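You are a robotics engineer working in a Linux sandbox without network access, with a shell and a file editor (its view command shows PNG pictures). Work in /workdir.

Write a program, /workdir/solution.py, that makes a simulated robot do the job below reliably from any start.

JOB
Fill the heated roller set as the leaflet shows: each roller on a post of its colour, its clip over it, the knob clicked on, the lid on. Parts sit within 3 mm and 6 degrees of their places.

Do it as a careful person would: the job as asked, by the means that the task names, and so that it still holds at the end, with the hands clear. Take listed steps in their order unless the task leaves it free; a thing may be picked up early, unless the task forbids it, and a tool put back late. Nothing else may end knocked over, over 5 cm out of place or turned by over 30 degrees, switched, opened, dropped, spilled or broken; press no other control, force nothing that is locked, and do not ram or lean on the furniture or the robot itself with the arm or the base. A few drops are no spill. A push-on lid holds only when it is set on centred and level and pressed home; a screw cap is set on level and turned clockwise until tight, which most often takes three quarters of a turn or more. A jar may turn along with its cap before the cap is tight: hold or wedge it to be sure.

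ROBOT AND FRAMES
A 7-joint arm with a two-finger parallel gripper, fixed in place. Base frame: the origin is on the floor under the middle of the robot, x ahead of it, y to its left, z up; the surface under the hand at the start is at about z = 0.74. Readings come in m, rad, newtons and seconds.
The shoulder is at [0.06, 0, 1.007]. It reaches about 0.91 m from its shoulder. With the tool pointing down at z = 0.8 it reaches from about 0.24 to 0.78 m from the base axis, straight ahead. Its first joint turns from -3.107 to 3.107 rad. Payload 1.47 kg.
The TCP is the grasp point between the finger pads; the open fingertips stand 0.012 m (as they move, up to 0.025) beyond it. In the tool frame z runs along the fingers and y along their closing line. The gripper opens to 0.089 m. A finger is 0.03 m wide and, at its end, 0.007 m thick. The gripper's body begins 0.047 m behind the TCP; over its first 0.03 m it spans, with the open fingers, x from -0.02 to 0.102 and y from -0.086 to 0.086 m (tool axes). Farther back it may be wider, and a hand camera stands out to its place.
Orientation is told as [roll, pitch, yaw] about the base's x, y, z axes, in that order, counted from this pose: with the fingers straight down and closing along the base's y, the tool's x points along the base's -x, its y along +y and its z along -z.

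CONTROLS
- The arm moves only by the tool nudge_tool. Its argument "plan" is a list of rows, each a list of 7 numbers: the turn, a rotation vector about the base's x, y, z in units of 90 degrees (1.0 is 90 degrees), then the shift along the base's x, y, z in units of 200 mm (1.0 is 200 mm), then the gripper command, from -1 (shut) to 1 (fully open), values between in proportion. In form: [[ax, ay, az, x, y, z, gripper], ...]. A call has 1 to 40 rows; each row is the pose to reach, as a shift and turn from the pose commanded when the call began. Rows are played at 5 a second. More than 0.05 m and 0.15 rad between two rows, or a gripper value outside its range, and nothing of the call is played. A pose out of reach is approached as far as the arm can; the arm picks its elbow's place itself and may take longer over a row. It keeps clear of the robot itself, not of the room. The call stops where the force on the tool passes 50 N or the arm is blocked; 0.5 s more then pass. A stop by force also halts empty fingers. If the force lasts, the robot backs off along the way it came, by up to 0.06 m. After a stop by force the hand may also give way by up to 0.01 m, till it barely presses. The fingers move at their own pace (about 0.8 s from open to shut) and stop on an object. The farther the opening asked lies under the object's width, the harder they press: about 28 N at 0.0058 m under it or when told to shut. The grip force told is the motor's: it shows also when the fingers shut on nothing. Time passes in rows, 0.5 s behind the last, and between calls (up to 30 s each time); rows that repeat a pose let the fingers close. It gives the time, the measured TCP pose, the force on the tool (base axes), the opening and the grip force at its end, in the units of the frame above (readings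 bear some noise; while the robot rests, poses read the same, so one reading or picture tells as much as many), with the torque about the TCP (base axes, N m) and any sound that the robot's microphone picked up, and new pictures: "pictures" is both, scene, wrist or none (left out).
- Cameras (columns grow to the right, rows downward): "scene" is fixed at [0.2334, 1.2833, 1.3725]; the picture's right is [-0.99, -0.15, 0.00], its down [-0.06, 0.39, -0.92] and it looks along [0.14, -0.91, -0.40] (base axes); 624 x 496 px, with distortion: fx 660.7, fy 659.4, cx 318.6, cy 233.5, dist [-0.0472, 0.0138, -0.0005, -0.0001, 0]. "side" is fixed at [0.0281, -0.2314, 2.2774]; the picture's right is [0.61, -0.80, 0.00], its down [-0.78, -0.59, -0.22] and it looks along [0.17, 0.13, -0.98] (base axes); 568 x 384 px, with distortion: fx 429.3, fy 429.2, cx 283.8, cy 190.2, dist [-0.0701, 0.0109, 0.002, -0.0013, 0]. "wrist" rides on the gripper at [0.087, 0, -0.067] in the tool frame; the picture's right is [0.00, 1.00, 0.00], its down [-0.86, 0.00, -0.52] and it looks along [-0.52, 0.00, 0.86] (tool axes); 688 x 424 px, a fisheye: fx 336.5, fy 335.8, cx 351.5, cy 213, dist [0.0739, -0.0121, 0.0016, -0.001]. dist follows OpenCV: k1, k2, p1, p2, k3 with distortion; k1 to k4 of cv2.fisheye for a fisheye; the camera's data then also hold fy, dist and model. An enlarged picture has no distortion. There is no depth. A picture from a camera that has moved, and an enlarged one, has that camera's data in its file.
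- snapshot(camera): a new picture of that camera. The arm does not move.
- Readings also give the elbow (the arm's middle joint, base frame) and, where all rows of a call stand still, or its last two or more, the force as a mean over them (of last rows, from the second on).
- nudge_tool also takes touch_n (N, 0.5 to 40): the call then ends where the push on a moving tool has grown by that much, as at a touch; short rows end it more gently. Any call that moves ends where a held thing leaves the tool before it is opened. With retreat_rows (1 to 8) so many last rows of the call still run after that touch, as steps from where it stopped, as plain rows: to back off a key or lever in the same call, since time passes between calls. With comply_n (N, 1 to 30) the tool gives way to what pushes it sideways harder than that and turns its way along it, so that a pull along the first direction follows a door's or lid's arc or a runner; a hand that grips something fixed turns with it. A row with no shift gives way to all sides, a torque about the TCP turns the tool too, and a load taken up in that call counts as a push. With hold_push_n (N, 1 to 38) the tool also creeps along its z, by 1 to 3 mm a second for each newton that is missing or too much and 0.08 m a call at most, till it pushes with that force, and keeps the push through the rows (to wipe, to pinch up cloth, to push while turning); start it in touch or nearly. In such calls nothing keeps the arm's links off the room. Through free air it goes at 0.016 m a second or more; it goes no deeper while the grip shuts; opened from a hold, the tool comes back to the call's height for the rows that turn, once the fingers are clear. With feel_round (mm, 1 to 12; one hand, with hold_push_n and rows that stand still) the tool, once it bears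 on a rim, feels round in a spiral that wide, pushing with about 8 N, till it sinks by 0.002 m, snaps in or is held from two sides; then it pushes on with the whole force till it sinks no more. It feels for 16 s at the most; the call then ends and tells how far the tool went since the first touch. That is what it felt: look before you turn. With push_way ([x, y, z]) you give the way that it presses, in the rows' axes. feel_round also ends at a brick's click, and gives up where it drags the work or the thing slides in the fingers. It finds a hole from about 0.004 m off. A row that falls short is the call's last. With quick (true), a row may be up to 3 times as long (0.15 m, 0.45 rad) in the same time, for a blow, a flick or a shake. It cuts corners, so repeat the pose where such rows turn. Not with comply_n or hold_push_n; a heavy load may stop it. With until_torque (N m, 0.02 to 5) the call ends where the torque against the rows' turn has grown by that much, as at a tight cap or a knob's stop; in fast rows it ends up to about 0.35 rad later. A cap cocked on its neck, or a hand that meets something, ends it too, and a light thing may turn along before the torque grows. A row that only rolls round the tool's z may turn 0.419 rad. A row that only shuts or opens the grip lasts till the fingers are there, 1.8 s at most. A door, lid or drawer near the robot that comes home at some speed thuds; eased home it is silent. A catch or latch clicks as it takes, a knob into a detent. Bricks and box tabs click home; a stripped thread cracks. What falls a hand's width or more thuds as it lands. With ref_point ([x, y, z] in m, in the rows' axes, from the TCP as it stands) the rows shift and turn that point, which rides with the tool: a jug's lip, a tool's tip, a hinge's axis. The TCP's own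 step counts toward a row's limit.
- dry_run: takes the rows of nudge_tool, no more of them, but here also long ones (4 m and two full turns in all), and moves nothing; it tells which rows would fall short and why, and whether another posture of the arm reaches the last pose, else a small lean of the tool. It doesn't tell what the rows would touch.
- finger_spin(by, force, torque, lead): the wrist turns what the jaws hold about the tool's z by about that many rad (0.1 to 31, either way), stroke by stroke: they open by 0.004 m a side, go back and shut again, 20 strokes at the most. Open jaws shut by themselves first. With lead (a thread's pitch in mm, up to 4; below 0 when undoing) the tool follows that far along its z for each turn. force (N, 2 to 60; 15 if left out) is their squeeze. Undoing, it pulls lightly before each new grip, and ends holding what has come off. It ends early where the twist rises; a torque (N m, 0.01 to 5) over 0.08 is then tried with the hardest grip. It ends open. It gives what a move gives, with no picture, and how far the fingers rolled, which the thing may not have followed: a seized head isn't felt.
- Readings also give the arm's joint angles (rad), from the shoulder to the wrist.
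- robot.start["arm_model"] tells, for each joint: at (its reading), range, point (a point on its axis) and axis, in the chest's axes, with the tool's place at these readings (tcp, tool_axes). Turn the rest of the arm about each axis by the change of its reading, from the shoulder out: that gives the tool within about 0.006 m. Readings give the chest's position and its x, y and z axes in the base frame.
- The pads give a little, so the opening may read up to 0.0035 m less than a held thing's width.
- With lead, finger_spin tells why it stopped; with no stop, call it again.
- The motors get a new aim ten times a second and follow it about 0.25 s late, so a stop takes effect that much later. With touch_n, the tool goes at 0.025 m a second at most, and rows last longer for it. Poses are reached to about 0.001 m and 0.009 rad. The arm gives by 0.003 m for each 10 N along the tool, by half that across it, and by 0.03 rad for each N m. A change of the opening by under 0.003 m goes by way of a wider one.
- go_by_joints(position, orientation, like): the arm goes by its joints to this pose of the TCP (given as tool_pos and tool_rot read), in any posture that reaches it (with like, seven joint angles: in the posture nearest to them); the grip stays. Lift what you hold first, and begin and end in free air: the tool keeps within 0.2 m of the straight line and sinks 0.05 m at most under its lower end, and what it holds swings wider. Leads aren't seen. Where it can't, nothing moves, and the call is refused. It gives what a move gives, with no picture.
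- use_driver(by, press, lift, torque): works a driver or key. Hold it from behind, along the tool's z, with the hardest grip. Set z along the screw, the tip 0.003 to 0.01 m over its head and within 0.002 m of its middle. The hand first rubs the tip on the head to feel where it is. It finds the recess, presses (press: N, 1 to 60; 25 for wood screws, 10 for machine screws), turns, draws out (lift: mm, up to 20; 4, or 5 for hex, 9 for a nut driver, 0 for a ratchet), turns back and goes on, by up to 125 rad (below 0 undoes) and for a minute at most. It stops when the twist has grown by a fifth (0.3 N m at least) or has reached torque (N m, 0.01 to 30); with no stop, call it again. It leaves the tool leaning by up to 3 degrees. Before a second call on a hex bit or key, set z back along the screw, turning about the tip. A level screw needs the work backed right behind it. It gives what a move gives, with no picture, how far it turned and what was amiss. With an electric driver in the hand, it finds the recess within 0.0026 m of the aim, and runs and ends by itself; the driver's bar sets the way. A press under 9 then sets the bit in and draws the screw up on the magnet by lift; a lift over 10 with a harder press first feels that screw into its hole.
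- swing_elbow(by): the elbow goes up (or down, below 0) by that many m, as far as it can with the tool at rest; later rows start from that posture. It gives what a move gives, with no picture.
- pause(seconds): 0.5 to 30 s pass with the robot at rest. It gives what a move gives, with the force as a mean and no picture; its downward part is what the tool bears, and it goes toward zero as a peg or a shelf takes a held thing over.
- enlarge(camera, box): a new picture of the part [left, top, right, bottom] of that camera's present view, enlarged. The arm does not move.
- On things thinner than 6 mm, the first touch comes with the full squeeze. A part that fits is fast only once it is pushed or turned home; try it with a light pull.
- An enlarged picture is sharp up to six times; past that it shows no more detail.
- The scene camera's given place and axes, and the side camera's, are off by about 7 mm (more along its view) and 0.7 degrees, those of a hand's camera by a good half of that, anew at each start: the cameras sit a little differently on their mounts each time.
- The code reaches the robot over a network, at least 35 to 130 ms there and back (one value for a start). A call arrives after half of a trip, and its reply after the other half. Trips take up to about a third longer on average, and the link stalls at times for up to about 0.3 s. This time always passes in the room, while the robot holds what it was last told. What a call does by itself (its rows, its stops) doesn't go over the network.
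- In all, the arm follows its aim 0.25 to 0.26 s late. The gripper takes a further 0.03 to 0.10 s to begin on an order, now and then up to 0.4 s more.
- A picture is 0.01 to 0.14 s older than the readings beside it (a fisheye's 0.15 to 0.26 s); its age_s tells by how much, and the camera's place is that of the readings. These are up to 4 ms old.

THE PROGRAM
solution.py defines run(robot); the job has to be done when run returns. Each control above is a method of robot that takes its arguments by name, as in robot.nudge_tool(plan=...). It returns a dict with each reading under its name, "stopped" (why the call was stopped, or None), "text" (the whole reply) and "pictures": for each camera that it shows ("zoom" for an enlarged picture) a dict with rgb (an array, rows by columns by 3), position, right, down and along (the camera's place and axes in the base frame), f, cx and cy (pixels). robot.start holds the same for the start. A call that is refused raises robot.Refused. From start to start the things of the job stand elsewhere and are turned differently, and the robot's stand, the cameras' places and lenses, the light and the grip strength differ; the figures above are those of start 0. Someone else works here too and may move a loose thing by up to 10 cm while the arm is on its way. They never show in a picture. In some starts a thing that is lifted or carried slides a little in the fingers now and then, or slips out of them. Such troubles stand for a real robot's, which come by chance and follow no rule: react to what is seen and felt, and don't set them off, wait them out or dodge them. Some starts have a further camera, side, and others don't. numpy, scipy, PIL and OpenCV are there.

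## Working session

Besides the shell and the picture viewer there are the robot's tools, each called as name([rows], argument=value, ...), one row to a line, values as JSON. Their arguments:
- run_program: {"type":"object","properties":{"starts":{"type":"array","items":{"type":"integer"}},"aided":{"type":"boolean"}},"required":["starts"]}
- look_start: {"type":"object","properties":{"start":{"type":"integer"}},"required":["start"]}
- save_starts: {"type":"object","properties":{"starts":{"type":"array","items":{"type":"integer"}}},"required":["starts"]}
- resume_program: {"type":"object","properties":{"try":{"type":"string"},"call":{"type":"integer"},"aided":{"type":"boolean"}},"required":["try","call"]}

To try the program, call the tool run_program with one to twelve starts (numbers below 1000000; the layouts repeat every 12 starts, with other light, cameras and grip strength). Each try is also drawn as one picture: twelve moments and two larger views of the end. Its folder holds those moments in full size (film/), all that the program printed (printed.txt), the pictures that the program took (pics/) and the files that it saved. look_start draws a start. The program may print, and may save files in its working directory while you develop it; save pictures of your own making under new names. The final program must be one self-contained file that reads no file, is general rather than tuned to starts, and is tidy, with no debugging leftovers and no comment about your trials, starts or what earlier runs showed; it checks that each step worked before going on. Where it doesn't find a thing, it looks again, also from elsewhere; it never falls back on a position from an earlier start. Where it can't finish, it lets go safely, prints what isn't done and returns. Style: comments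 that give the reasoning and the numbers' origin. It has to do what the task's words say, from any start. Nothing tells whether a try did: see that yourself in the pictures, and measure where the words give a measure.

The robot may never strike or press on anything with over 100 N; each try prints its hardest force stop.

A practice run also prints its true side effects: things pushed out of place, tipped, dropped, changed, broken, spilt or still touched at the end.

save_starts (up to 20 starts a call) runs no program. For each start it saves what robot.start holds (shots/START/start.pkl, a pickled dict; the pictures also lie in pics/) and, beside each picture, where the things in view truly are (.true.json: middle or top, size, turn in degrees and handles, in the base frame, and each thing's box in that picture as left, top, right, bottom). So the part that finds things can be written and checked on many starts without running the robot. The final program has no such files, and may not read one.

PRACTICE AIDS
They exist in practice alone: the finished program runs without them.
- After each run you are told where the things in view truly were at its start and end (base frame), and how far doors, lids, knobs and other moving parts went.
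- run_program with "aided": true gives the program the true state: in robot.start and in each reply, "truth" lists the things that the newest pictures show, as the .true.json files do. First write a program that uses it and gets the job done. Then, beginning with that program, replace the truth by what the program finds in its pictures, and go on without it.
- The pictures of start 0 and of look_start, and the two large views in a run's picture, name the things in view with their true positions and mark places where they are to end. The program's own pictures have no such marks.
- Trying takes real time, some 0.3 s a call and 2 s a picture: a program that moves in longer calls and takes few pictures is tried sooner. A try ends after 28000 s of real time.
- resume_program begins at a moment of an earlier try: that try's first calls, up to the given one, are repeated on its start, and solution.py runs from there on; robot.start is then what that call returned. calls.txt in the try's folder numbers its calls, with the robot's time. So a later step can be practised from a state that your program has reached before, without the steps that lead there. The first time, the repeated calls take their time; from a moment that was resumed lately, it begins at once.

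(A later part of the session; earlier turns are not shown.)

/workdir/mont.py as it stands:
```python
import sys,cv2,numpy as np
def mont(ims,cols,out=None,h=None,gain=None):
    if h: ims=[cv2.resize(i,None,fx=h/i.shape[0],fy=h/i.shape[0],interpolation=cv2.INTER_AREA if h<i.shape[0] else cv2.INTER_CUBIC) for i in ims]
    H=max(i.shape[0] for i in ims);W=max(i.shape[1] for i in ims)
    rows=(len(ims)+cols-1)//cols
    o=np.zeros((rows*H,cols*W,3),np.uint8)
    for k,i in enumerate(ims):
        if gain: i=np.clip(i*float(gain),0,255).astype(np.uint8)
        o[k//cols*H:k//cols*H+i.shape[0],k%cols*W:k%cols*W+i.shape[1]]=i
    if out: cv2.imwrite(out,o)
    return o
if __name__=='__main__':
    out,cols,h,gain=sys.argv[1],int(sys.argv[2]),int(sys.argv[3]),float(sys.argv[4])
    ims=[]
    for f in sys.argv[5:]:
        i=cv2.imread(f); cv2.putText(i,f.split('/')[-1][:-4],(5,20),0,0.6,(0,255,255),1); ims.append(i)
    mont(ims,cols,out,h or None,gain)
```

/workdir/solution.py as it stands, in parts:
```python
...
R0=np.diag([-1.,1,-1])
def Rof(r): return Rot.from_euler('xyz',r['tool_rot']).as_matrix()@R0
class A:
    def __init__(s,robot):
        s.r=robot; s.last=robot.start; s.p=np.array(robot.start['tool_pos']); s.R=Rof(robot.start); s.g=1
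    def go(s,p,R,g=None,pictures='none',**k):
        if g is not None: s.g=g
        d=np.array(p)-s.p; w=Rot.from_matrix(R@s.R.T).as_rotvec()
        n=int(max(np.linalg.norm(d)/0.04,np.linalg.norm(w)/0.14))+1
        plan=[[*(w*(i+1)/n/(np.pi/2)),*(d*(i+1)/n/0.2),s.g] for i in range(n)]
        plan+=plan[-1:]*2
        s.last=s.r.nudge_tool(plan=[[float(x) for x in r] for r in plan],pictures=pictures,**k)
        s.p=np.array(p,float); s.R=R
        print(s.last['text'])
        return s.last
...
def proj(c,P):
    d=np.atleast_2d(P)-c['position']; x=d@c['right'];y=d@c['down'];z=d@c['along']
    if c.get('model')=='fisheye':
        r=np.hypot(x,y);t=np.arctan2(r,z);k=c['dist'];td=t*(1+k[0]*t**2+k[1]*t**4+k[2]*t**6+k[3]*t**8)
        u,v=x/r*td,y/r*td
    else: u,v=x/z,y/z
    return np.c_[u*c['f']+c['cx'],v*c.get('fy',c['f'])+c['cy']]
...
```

View /workdir/v/a.png

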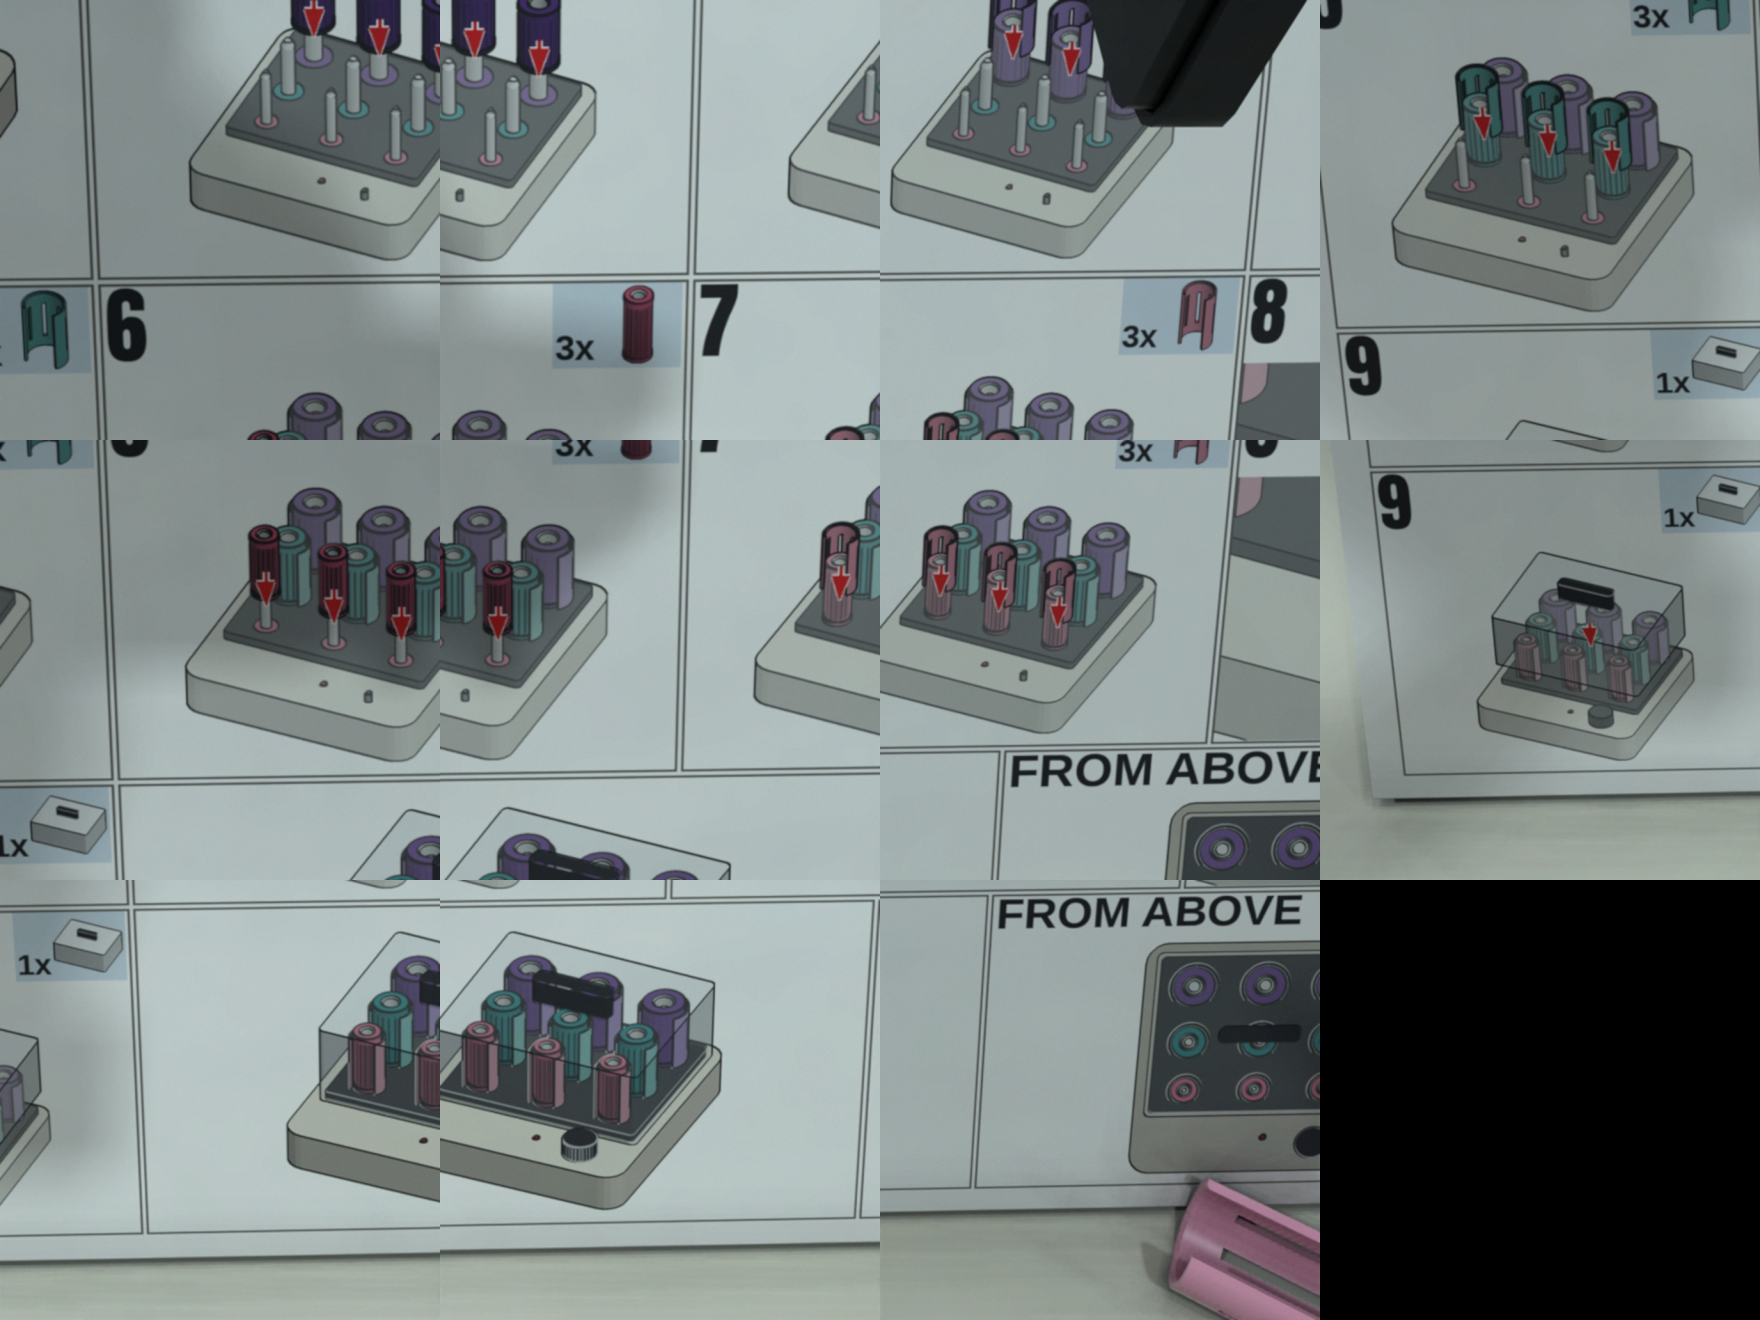

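```bash
cd /workdir; mkdir -p src; cat > src/a_base.py <<'EOF'
import cv2
import numpy as np
from scipy import ndimage
from scipy.spatial.transform import Rotation

UP = np.array([0.0, 0.0, 1.0])
TOOL_ZERO = np.diag([-1.0, 1.0, -1.0])  # the tool's axes where tool_rot reads zero


# ---------------------------------------------------------------- geometry

def unit(v):
    v = np.asarray(v, float)
    return v / np.maximum(np.linalg.norm(v, axis=-1, keepdims=True), 1e-12)


def turn(rotvec):
    return cv2.Rodrigues(np.asarray(rotvec, float))[0]


def rotvec_of(matrix):
    return Rotation.from_matrix(matrix).as_rotvec()


def heading(angle):
    return np.stack([np.cos(angle), np.sin(angle), np.zeros_like(angle, float)], -1)


def angle_between(a, b):
    return float(np.arccos(np.clip(unit(a) @ unit(b), -1, 1)))


def wrap(angle):
    return (angle + np.pi) % (2 * np.pi) - np.pi


def axes_from(z, y):
    """A rotation matrix with this z axis and a y axis as near to y as can be."""
    z = unit(z)
    x = np.cross(y, z)
    if np.linalg.norm(x) < 1e-6:
        x = np.cross(np.roll(z, 1) + [0.3, 0.1, 0.2], z)
    x = unit(x)
    return np.column_stack([x, np.cross(z, x), z])


class Pose:
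    """A rigid placement: axes R (as columns) and origin p."""

    def __init__(self, R=np.eye(3), p=(0, 0, 0)):
        self.R, self.p = np.array(R, float), np.array(p, float)

    def __matmul__(self, other):
        return Pose(self.R @ other.R, self.R @ other.p + self.p)

    def inverse(self):
        return Pose(self.R.T, -self.R.T @ self.p)

    def out(self, points):
        return np.asarray(points, float) @ self.R.T + self.p

    def into(self, points):
        return (np.asarray(points, float) - self.p) @ self.R

    def shifted(self, by):
        return Pose(self.R, self.p + by)

    def nudged(self, step):
        """Shifted by step[:3] and turned by step[3:], both in its own axes."""
        return self @ Pose(turn(step[3:]), step[:3])


def tool_axes(yaw, lean=0.0):
    """Fingers down, turned by yaw; a positive lean brings the camera's view toward the vertical."""
    return Rotation.from_euler("xyz", [0, lean, yaw]).as_matrix() @ TOOL_ZERO


# ---------------------------------------------------------------- kinematics

class Kinematics:
    """The arm's joint model, used to tell beforehand what it can reach and in which posture."""

    def __init__(self, start):
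        model = start["arm_model"]
        self.chest = Pose(np.array(start["chest axes"]).T, start["chest position"])
        self.at = np.array(model["at"])
        self.low, self.high = np.array(model["range"]).T
        self.points, self.axes = np.array(model["point"]), unit(model["axis"])
        self.tool = Pose(np.array(model["tool_axes"]).T, model["tcp"])
        self.shoulder = self.chest.out(self.points[0])

    def forward(self, joints):
        """The tool's pose, and a point on each joint's axis with that axis."""
        R, p = self.chest.R, self.chest.p
        points, axes = np.empty((7, 3)), np.empty((7, 3))
        for i in range(7):
            points[i], axes[i] = R @ self.points[i] + p, R @ self.axes[i]
            R = R @ turn(self.axes[i] * (joints[i] - self.at[i]))
            p = points[i] - R @ self.points[i]
        return Pose(R, p) @ self.tool, points, axes

    def bearing(self, point):
        return np.arctan2(point[1] - self.shoulder[1], point[0] - self.shoulder[0])

    def solve(self, pose, seed=None):
        """Joint angles for a tool pose with the elbow straight up (third joint at zero), or None."""
        if seed is None:
            bearing = self.bearing(pose.p - 0.2 * pose.R[:, 2])
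            yaw = np.arctan2(pose.R[0, 1], -pose.R[1, 1])
            seed = [bearing, 0.1, 0, 1.6, 0, 1.4, wrap(bearing - yaw)]
        joints, free = np.array(seed, float), [0, 1, 3, 4, 5, 6]
        for _ in range(30):
            tool, points, axes = self.forward(joints)
            error = np.r_[pose.p - tool.p, 0.3 * rotvec_of(pose.R @ tool.R.T)]
            if np.linalg.norm(error) < 3e-4:
                return joints
            J = np.vstack([np.cross(axes, tool.p - points).T, 0.3 * axes.T])[:, free]
            step = J.T @ np.linalg.solve(J @ J.T + 1e-4 * np.eye(6), error)
            joints[free] += step * min(1.0, 0.5 / np.abs(step).max())
        return None
EOF
cat > src/rec.py <<'EOF'

# ---- development recorder
import pickle as _pk, time as _tm
class _Rec:
    def __init__(s, robot):
        s._r=robot; s.start=robot.start; s.Refused=robot.Refused; s._f=open('log.pkl','wb'); s._n=0; s._t0=_tm.time(); s._save('start',{},robot.start,0)
    def _save(s,name,kw,r,dt):
        d=dict(r); d['pictures']={c:{**{k:v for k,v in p.items() if k!='rgb'},'jpg':cv2.imencode('.jpg',p['rgb'][:,:,::-1],[cv2.IMWRITE_JPEG_QUALITY,95,cv2.IMWRITE_JPEG_SAMPLING_FACTOR,cv2.IMWRITE_JPEG_SAMPLING_FACTOR_444])[1].tobytes()} for c,p in (r.get('pictures') or {}).items()}
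        _pk.dump((s._n,name,kw,d,dt),s._f); s._f.flush()
    def note(s,name,obj):
        _pk.dump((s._n,'note',name,obj,0),s._f); s._f.flush()
    def __getattr__(s,name):
        f=getattr(s._r,name)
        def call(**kw):
            t=_tm.time(); s._n+=1
            try: r=f(**kw)
            except s.Refused as e:
                print('   [refused]',s._n,name,e); s._save(name,kw,{'refused':str(e)},_tm.time()-t); raise
            s._save(name,kw,r,_tm.time()-t); return r
        return call
EOF
cat > logs.py <<'EOF'
import pickle,cv2,numpy as np,glob
def load(run):
    f=open(glob.glob(f'/workdir/runs/{run}*/log.pkl')[0] if not str(run).endswith('pkl') else run,'rb'); out=[]
    while True:
        try: out.append(pickle.load(f))
        except EOFError: return out
def pic(p):
    p=dict(p); p['rgb']=cv2.imdecode(np.frombuffer(p['jpg'],np.uint8),1)[:,:,::-1].copy(); return p
EOF
cat > src/x1.py <<'EOF'

def proj(c,P):
    d=np.atleast_2d(P)-c['position']; x=d@c['right'];y=d@c['down'];z=d@c['along']
    if c.get('model')=='fisheye':
        r=np.hypot(x,y);t=np.arctan2(r,z);k=c['dist'];td=t*(1+k[0]*t**2+k[1]*t**4+k[2]*t**6+k[3]*t**8)
        u,v=x/r*td,y/r*td
    else: u,v=x/z,y/z
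    return np.c_[u*c['f']+c['cx'],v*c.get('fy',c['f'])+c['cy']]
def meas(r): return Pose(Rotation.from_euler('xyz',r['tool_rot']).as_matrix()@TOOL_ZERO,r['tool_pos'])
class A:
    def __init__(s,robot):
        s.r=robot; s.last=robot.start; s.g=1; s.k=Kinematics(robot.start)
    def rep(s,T,tag):
        m=meas(s.last); print(s.r._n,tag,s.last['time'],np.round((m.p-T.p)*1e3,1),np.round(rotvec_of(m.R@T.R.T)*1e3),s.last['joint angles'],s.last['grip_width'],s.last['stopped'], 'REACH' if 'out of reach' in s.last['text'] else '')
    def go(s,T,g=None,pictures='none',hold=0,**k):
        if g is not None: s.g=g
        m=meas(s.last)
        d=T.p-m.p; w=rotvec_of(T.R@m.R.T)
        n=int(max(np.linalg.norm(d)/0.04,np.linalg.norm(w)/0.14))+1
        plan=[[*(w*(i+1)/n/(np.pi/2)),*(d*(i+1)/n/0.2),s.g] for i in range(n)]
        plan+=plan[-1:]*hold
        s.last=s.r.nudge_tool(plan=[[float(x) for x in r] for r in plan],pictures=pictures,**k)
        s.rep(T,'go'); return s.last
    def jump(s,T):
        q=s.k.solve(T)
        if q is None: print('no ik'); return False
        try: s.last=s.r.go_by_joints(position=T.p.tolist(),orientation=Rotation.from_matrix(T.R@TOOL_ZERO).as_euler('xyz').tolist(),like=q.tolist())
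        except s.r.Refused: return False
        print('   want',np.round(q,2)); s.rep(T,'jump'); return True
    def snap(s): return s.r.snapshot(camera='wrist')['pictures']['wrist']
    def zoom(s,c,P,h,cam='wrist'):
        u,v=proj(c,P)[0]; H,W=c['rgb'].shape[:2]
        return s.r.enlarge(camera=cam,box=[int(np.clip(u-h,0,W-9)),int(np.clip(v-h,0,H-9)),int(np.clip(u+h,9,W)),int(np.clip(v+h,9,H))])
def vpose(P,dist,yaw,lean):
    R=tool_axes(yaw,lean); al=R@np.array([-0.42,0,0.9075])
    return Pose(R,np.array(P)-al*dist-R@np.array([0.087,0,-0.067]))
EOF
cat > src/x2.py <<'EOF'

def run(robot):
    robot=_Rec(robot); a=A(robot); k=a.k
    truth=robot.start['truth']; H=np.array(truth[0]['centre'])
    for i,az in enumerate(np.radians(np.arange(-75,126,25))):
        R=tool_axes(np.pi+az,0.45); cam=k.shoulder*[1,1,0]+0.52*heading(az)+[0,0,1.19]
        T=Pose(R,cam-R@[0.087,0,-0.067])
        if i==0: a.jump(T)
        a.go(T,g=1,pictures='wrist',hold=2)
    az=k.bearing(H)
    for yaw,lean,d in [(0,0.43,0.3),(2.0,0.43,0.28),(-2.0,0.43,0.28),(-1.2,-0.1,0.28),(1.2,-0.1,0.28),(2.7,0,0.28),(0.5,0,0.25),(0,0.43,0.22)]:
        T=vpose(H,d,az+np.pi+yaw,lean)
        if not a.jump(T.shifted([0,0,0.06])): continue
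        c=a.go(T,pictures='wrist',hold=2)['pictures']['wrist']
        a.zoom(c,H,150)
    for i in range(4): a.go(T)
    for d in ([0.0003,0,0],[0.0006,0,0],[0.001,0,0],[0,0,0],[0,0.0005,0],[0,0.001,0],[0,0,0],[0,0,0.001],[0,0,0.01],[0,0,0]):
        a.go(T.shifted(d))
    print('real',_tm.time()-robot._t0)
EOF
cat src/a_base.py src/rec.py src/x1.py src/x2.py > solution.py
```

```text
(no output)
```

run_program(starts=[0], aided=true)

```text
start 0: the program ran to its end; ended at 73 s after 48 calls; force stops 0; side effects: none; picture: runs/005_start0/film.png
truly, at the start (base frame, m): roller heater middle [0.393, -0.057, 0.79], turned 65.0 degrees; small heated roller middle [0.314, 0.38, 0.779], turned -59.0 degrees; small roller clip middle [0.251, -0.304, 0.768], turned 120.0 degrees; small heated roller middle [0.413, 0.221, 0.779], turned -169.0 degrees; small roller clip middle [0.368, -0.4, 0.776], turned -19.0 degrees; small heated roller middle [0.306, 0.184, 0.779], turned 97.0 degrees; small roller clip middle [0.647, -0.186, 0.752], turned -30.0 degrees; medium heated roller middle [0.71, 0.309, 0.771], turned -179.0 degrees; medium roller clip middle [0.447, -0.399, 0.776], turned -48.0 degrees; medium heated roller middle [0.274, 0.079, 0.754], turned -35.0 degrees; medium roller clip middle [0.458, -0.594, 0.768], turned -84.0 degrees; medium heated roller middle [0.482, 0.237, 0.779], turned 17.0 degrees; medium roller clip middle [0.347, -0.53, 0.768], turned -176.0 degrees; large heated roller middle [0.613, 0.28, 0.779], turned 70.0 degrees; large roller clip middle [0.458, 0.475, 0.768], turned -28.0 degrees; large heated roller middle [0.541, 0.451, 0.757], turned 179.0 degrees
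truly, at the end (base frame, m): roller heater middle [0.393, -0.057, 0.79], turned 65.0 degrees; small heated roller middle [0.314, 0.38, 0.779], turned -59.0 degrees; small roller clip middle [0.251, -0.304, 0.768], turned 120.0 degrees; small heated roller middle [0.413, 0.221, 0.779], turned -169.0 degrees; small roller clip middle [0.368, -0.4, 0.776], turned -19.0 degrees; small heated roller middle [0.306, 0.184, 0.779], turned 97.0 degrees; small roller clip middle [0.647, -0.186, 0.752], turned -30.0 degrees; medium heated roller middle [0.71, 0.309, 0.771], turned -179.0 degrees; medium roller clip middle [0.447, -0.399, 0.776], turned -48.0 degrees; medium heated roller middle [0.274, 0.079, 0.754], turned -35.0 degrees; medium roller clip middle [0.458, -0.594, 0.768], turned -84.0 degrees; medium heated roller middle [0.482, 0.237, 0.779], turned 17.0 degrees; medium roller clip middle [0.347, -0.53, 0.768], turned -176.0 degrees; large heated roller middle [0.613, 0.28, 0.779], turned 70.0 degrees; large roller clip middle [0.458, 0.475, 0.768], turned -28.0 degrees; large heated roller middle [0.541, 0.451, 0.757], turned 179.0 degrees
-2.  3.  3.] [0.019, -0.363, -0.005, 2.203, -0.091, 1.358, -0.997] 0.089 None 
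24 go 50.4 [-1.8 -0.4 -0.1] [ 1. -1.  1.] [0.019, -0.342, -0.01, 2.36, -0.096, 1.18, -0.983] 0.089 None 
   want [-0.13 -0.58  0.    2.36  0.    1.36 -2.66]
26 jump 53.1 [-0.2 -0.4 -0.2] [-3. -0. -2.] [-0.117, -0.581, -0.007, 2.367, -0.007, 1.356, -2.651] 0.089 None 
27 go 54.5 [-1.   1.5 -1.3] [-1. -1.  5.] [-0.103, -0.565, -0.017, 2.531, -0.01, 1.176, -2.649] 0.089 None 
   want [-0.15 -0.42  0.    2.32  0.    1.24 -0.48]
29 jump 57.8 [ 0.5 -0.4 -0.5] [ 1.  3. -4.] [-0.157, -0.415, 0.009, 2.321, 0.003, 1.237, -0.476] 0.089 None 
30 go 59.2 [-0.1  0.8  1.5] [ 3. -1.  6.] [-0.15, -0.377, 0.005, 2.461, 0.005, 1.056, -0.485] 0.089 None 
   want [-0.17 -1.09  0.    2.95  0.    0.85  0.  ]
32 jump 60.9 [-0.2 -0.1 -0.4] [ 4.  0. -5.] [-0.169, -1.087, -0.002, 2.951, -0.002, 0.848, 0.005] 0.089 None 
33 go 62.3 [-2.1  0.7  1.2] [-5. -2.  7.] [-0.166, -1.033, 0.0, 3.103, -0.007, 0.639, 0.0] 0.089 None 
35 go 63.2 [ 1.9 -0.3 -0.2] [ 3.  1. -4.] [-0.168, -0.998, -0.003, 3.094, -0.002, 0.616, 0.003] 0.089 None 
36 go 64.0 [-0.9  0.2  0.1] [ 3. -1. -2.] [-0.168, -1.021, -0.003, 3.101, -0.002, 0.63, 0.003] 0.089 None 
37 go 64.8 [ 1.1 -0.2 -0.8] [-5. -0.  7.] [-0.168, -1.007, 0.0, 3.1, -0.007, 0.618, 0.0] 0.089 None 
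38 go 65.6 [-0.3 -0.6  0.8] [ 3. -2. -4.] [-0.169, -1.018, -0.005, 3.098, -0.003, 0.63, 0.002] 0.089 None 
39 go 66.3 [-0.2  0.2 -0.8] [-6.  5. -4.] [-0.169, -1.005, 0.009, 3.096, -0.007, 0.627, 0.012] 0.089 None 
40 go 67.1 [0.5 0.  0.1] [ 3. -2.  6.] [-0.166, -1.005, -0.01, 3.096, -0.003, 0.62, -0.007] 0.089 None 
41 go 67.9 [-0.  -0.1 -0.1] [ 3. -1. -4.] [-0.168, -1.005, -0.003, 3.098, -0.002, 0.62, 0.005] 0.089 None 
42 go 68.7 [ 1.  -0.1 -0.1] [ 3. -1. -4.] [-0.168, -1.005, -0.003, 3.096, -0.002, 0.62, 0.005] 0.089 None 
43 go 69.5 [-0.3  0.5  0.1] [-7.  5.  7.] [-0.166, -1.014, 0.005, 3.096, -0.007, 0.634, 0.003] 0.089 None 
44 go 70.3 [ 0.1 -0.2 -0. ] [ 3. -1. -4.] [-0.166, -1.016, -0.002, 3.1, -0.002, 0.627, 0.007] 0.089 None 
45 go 71.1 [-1.2  0.7 -0.1] [ 3. -1.  7.] [-0.166, -1.025, -0.009, 3.103, -0.003, 0.632, -0.005] 0.089 None 
46 go 71.8 [ 0.6 -0.5  0.3] [ 3. -2. -4.] [-0.169, -1.012, -0.005, 3.094, -0.003, 0.627, 0.003] 0.089 None 
47 go 72.6 [-0.1  0.8 -0.2] [-7.  5. -4.] [-0.168, -1.03, 0.012, 3.074, -0.005, 0.672, 0.016] 0.089 None 
48 go 73.4 [0.4 0.5 0.2] [ 2. -1.  6.] [-0.164, -1.012, -0.009, 3.098, -0.003, 0.623, -0.005] 0.089 None 
real 48.20611619949341
```

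```bash
cd /workdir; ls -la runs/005*/; cat runs/005*/printed.txt; python -c "
import logs
print([(n,name[:4],round(dt,1)) for n,name,kw,r,dt in logs.load('005')])"
```

```text
total 3212
drwxr-xr-x 4 agent agent    4096 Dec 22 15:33 .
drwxr-xr-x 6 agent agent    4096 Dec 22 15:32 ..
-rw-r--r-- 1 agent agent     989 Jan  1  1970 calls.txt
drwxr-xr-x 2 agent agent    4096 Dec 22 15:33 film
-rw-r--r-- 1 agent agent 1066041 Jan  1  1970 film.png
-rw-r--r-- 1 agent agent 2176315 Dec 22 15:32 log.pkl
drwxr-xr-x 2 agent agent    4096 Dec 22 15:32 pics
-rw-r--r-- 1 agent agent    4738 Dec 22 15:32 printed.txt
-rw-r--r-- 1 agent agent    8371 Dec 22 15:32 solution.py
   want [-1.31 -0.37  0.    2.21  0.    0.85  0.  ]
1 jump 3.2 [ 0.1 -0.1 -0.7] [-3.  3.  2.] [-1.257, -0.367, -0.044, 2.215, -0.03, 0.841, 0.021] 0.089 None 
2 go 4.3 [-0.3  0.   1. ] [ 2. -3.  0.] [-1.255, -0.365, -0.049, 2.208, -0.023, 0.85, 0.016] 0.089 None 
3 go 6.5 [-0.6  0.6 -1.6] [ 1. -4. -3.] [-1.03, -0.374, 0.134, 2.22, 0.079, 0.841, -0.054] 0.089 None 
4 go 8.8 [-0.3 -1.2 -0.6] [ 2.  5. -2.] [-0.812, -0.382, 0.319, 2.204, 0.182, 0.862, -0.138] 0.089 None 
5 go 10.9 [0.6 0.5 2.5] [-2. -2.  3.] [-0.567, -0.419, 0.48, 2.197, 0.29, 0.881, -0.218] 0.089 None 
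6 go 13.2 [1.7 2.  1.6] [-2. -4. -0.] [-0.33, -0.464, 0.641, 2.189, 0.41, 0.906, -0.302] 0.089 None 
7 go 15.3 [-0.6 -0.3 -1.2] [-1.  1. -2.] [-0.066, -0.539, 0.761, 2.189, 0.539, 0.955, -0.394] 0.089 None 
8 go 17.6 [-1.  -2.  -1.4] [-3. -1.  1.] [0.246, -0.611, 0.836, 2.18, 0.644, 1.011, -0.471] 0.089 None 
9 go 19.8 [ 1.   1.2 -0.7] [-1.  2. -1.] [0.887, -0.497, 0.703, 2.189, 0.478, 0.93, -0.354] 0.089 None 
10 go 23.7 [ 0.  -1.1  1. ] [-2.  1.  1.] [3.025, -0.499, -0.689, 2.19, -0.466, 0.932, 0.346] 0.089 None 
   want [-0.17 -1.07  0.    2.72  0.    1.07  0.  ]
11 jump 28.1 [-0.5 -0.5  0.1] [4. 3. 1.] [-0.166, -1.066, -0.007, 2.712, -0.002, 1.07, -0.002] 0.089 None 
12 go 29.4 [-0.   1.5  0.3] [-4. -4.  2.] [-0.164, -1.096, 0.002, 2.897, -0.003, 0.906, 0.005] 0.089 None 
   want [-0.5  -0.17  0.    2.03  0.31  1.58 -2.38]
14 jump 33.0 [ 0.1 -0.1 -0.2] [-1.  2. -1.] [-0.459, -0.168, -0.04, 2.032, 0.3, 1.583, -2.37] 0.089 None 
15 go 34.4 [-0.3  0.2  1.9] [ 4. -3.  0.] [-0.45, -0.14, -0.044, 2.169, 0.311, 1.424, -2.419] 0.089 None 
   want [ 0.16 -0.17  0.    2.03 -0.31  1.58  2.38]
17 jump 40.6 [ 0.1  0.4 -0.3] [-1. -0.  2.] [0.086, -0.171, 0.075, 2.035, -0.298, 1.58, 2.368] 0.089 None 
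18 go 42.0 [ 0.3 -0.6  0.4] [-1. -0.  2.] [0.079, -0.138, 0.073, 2.171, -0.305, 1.417, 2.412] 0.089 None 
   want [-0.35 -0.36  0.    2.21  0.09  1.35  1.  ]
20 jump 44.5 [-0.  -0.1 -0.2] [-2. -0. -2.] [-0.344, -0.367, -0.005, 2.208, 0.084, 1.353, 1.002] 0.089 None 
21 go 45.9 [-1.   0.3 -1.4] [-2. -0. -2.] [-0.34, -0.34, -0.005, 2.361, 0.089, 1.173, 0.988] 0.089 None 
   want [ 0.01 -0.36  0.    2.21 -0.09  1.35 -1.  ]
23 jump 49.0 [ 0.1 -0.  -0.1] [-2.  3.  3.] [0.019, -0.363, -0.005, 2.203, -0.091, 1.358, -0.997] 0.089 None 
24 go 50.4 [-1.8 -0.4 -0.1] [ 1. -1.  1.] [0.019, -0.342, -0.01, 2.36, -0.096, 1.18, -0.983] 0.089 None 
   want [-0.13 -0.58  0.    2.36  0.    1.36 -2.66]
26 jump 53.1 [-0.2 -0.4 -0.2] [-3. -0. -2.] [-0.117, -0.581, -0.007, 2.367, -0.007, 1.356, -2.651] 0.089 None 
27 go 54.5 [-1.   1.5 -1.3] [-1. -1.  5.] [-0.103, -0.565, -0.017, 2.531, -0.01, 1.176, -2.649] 0.089 None 
   want [-0.15 -0.42  0.    2.32  0.    1.24 -0.48]
29 jump 57.8 [ 0.5 -0.4 -0.5] [ 1.  3. -4.] [-0.157, -0.415, 0.009, 2.321, 0.003, 1.237, -0.476] 0.089 None 
30 go 59.2 [-0.1  0.8  1.5] [ 3. -1.  6.] [-0.15, -0.377, 0.005, 2.461, 0.005, 1.056, -0.485] 0.089 None 
   want [-0.17 -1.09  0.    2.95  0.    0.85  0.  ]
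32 jump 60.9 [-0.2 -0.1 -0.4] [ 4.  0. -5.] [-0.169, -1.087, -0.002, 2.951, -0.002, 0.848, 0.005] 0.089 None 
33 go 62.3 [-2.1  0.7  1.2] [-5. -2.  7.] [-0.166, -1.033, 0.0, 3.103, -0.007, 0.639, 0.0] 0.089 None 
35 go 63.2 [ 1.9 -0.3 -0.2] [ 3.  1. -4.] [-0.168, -0.998, -0.003, 3.094, -0.002, 0.616, 0.003] 0.089 None 
36 go 64.0 [-0.9  0.2  0.1] [ 3. -1. -2.] [-0.168, -1.021, -0.003, 3.101, -0.002, 0.63, 0.003] 0.089 None 
37 go 64.8 [ 1.1 -0.2 -0.8] [-5. -0.  7.] [-0.168, -1.007, 0.0, 3.1, -0.007, 0.618, 0.0] 0.089 None 
38 go 65.6 [-0.3 -0.6  0.8] [ 3. -2. -4.] [-0.169, -1.018, -0.005, 3.098, -0.003, 0.63, 0.002] 0.089 None 
39 go 66.3 [-0.2  0.2 -0.8] [-6.  5. -4.] [-0.169, -1.005, 0.009, 3.096, -0.007, 0.627, 0.012] 0.089 None 
40 go 67.1 [0.5 0.  0.1] [ 3. -2.  6.] [-0.166, -1.005, -0.01, 3.096, -0.003, 0.62, -0.007] 0.089 None 
41 go 67.9 [-0.  -0.1 -0.1] [ 3. -1. -4.] [-0.168, -1.005, -0.003, 3.098, -0.002, 0.62, 0.005] 0.089 None 
42 go 68.7 [ 1.  -0.1 -0.1] [ 3. -1. -4.] [-0.168, -1.005, -0.003, 3.096, -0.002, 0.62, 0.005] 0.089 None 
43 go 69.5 [-0.3  0.5  0.1] [-7.  5.  7.] [-0.166, -1.014, 0.005, 3.096, -0.007, 0.634, 0.003] 0.089 None 
44 go 70.3 [ 0.1 -0.2 -0. ] [ 3. -1. -4.] [-0.166, -1.016, -0.002, 3.1, -0.002, 0.627, 0.007] 0.089 None 
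45 go 71.1 [-1.2  0.7 -0.1] [ 3. -1.  7.] [-0.166, -1.025, -0.009, 3.103, -0.003, 0.632, -0.005] 0.089 None 
46 go 71.8 [ 0.6 -0.5  0.3] [ 3. -2. -4.] [-0.169, -1.012, -0.005, 3.094, -0.003, 0.627, 0.003] 0.089 None 
47 go 72.6 [-0.1  0.8 -0.2] [-7.  5. -4.] [-0.168, -1.03, 0.012, 3.074, -0.005, 0.672, 0.016] 0.089 None 
48 go 73.4 [0.4 0.5 0.2] [ 2. -1.  6.] [-0.164, -1.012, -0.009, 3.098, -0.003, 0.623, -0.005] 0.089 None 
real 48.20611619949341
[(0, 'star', 0), (1, 'go_b', 1.1), (2, 'nudg', 1.5), (3, 'nudg', 1.5), (4, 'nudg', 1.7), (5, 'nudg', 1.6), (6, 'nudg', 1.5), (7, 'nudg', 1.7), (8, 'nudg', 1.6), (9, 'nudg', 1.7), (10, 'nudg', 2.5), (11, 'go_b', 1.7), (12, 'nudg', 1.7), (13, 'enla', 1.0), (14, 'go_b', 1.2), (15, 'nudg', 1.3), (16, 'enla', 0.9), (17, 'go_b', 1.9), (18, 'nudg', 1.5), (19, 'enla', 0.8), (20, 'go_b', 0.8), (21, 'nudg', 1.2), (22, 'enla', 0.9), (23, 'go_b', 1.0), (24, 'nudg', 1.3), (25, 'enla', 0.8), (26, 'go_b', 0.9), (27, 'nudg', 1.5), (28, 'enla', 0.8), (29, 'go_b', 1.0), (30, 'nudg', 1.3), (31, 'enla', 1.0), (32, 'go_b', 0.6), (33, 'nudg', 1.1), (34, 'enla', 0.8), (35, 'nudg', 0.3), (36, 'nudg', 0.3), (37, 'nudg', 0.3), (38, 'nudg', 0.6), (39, 'nudg', 0.3), (40, 'nudg', 0.3), (41, 'nudg', 0.3), (42, 'nudg', 0.3), (43, 'nudg', 0.3), (44, 'nudg', 0.3), (45, 'nudg', 0.6), (46, 'nudg', 0.3), (47, 'nudg', 0.3), (48, 'nudg', 0.3)]
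```

```bash
cd /workdir; python - <<'EOF'
import logs,cv2
from mont import mont
L=logs.load('005')
ims=[logs.pic(r['pictures']['wrist'])['rgb'][:,:,::-1] for n,name,kw,r,dt in L if 2<=n<=7]
mont(ims,2,'v/a.png',None,1.4)
ims=[logs.pic(r['pictures']['zoom'])['rgb'][:,:,::-1] for n,name,kw,r,dt in L if 'zoom' in r['pictures']]
mont(ims,4,'v/b.png',400,1.4)
EOF
```

```text
(no output)
```

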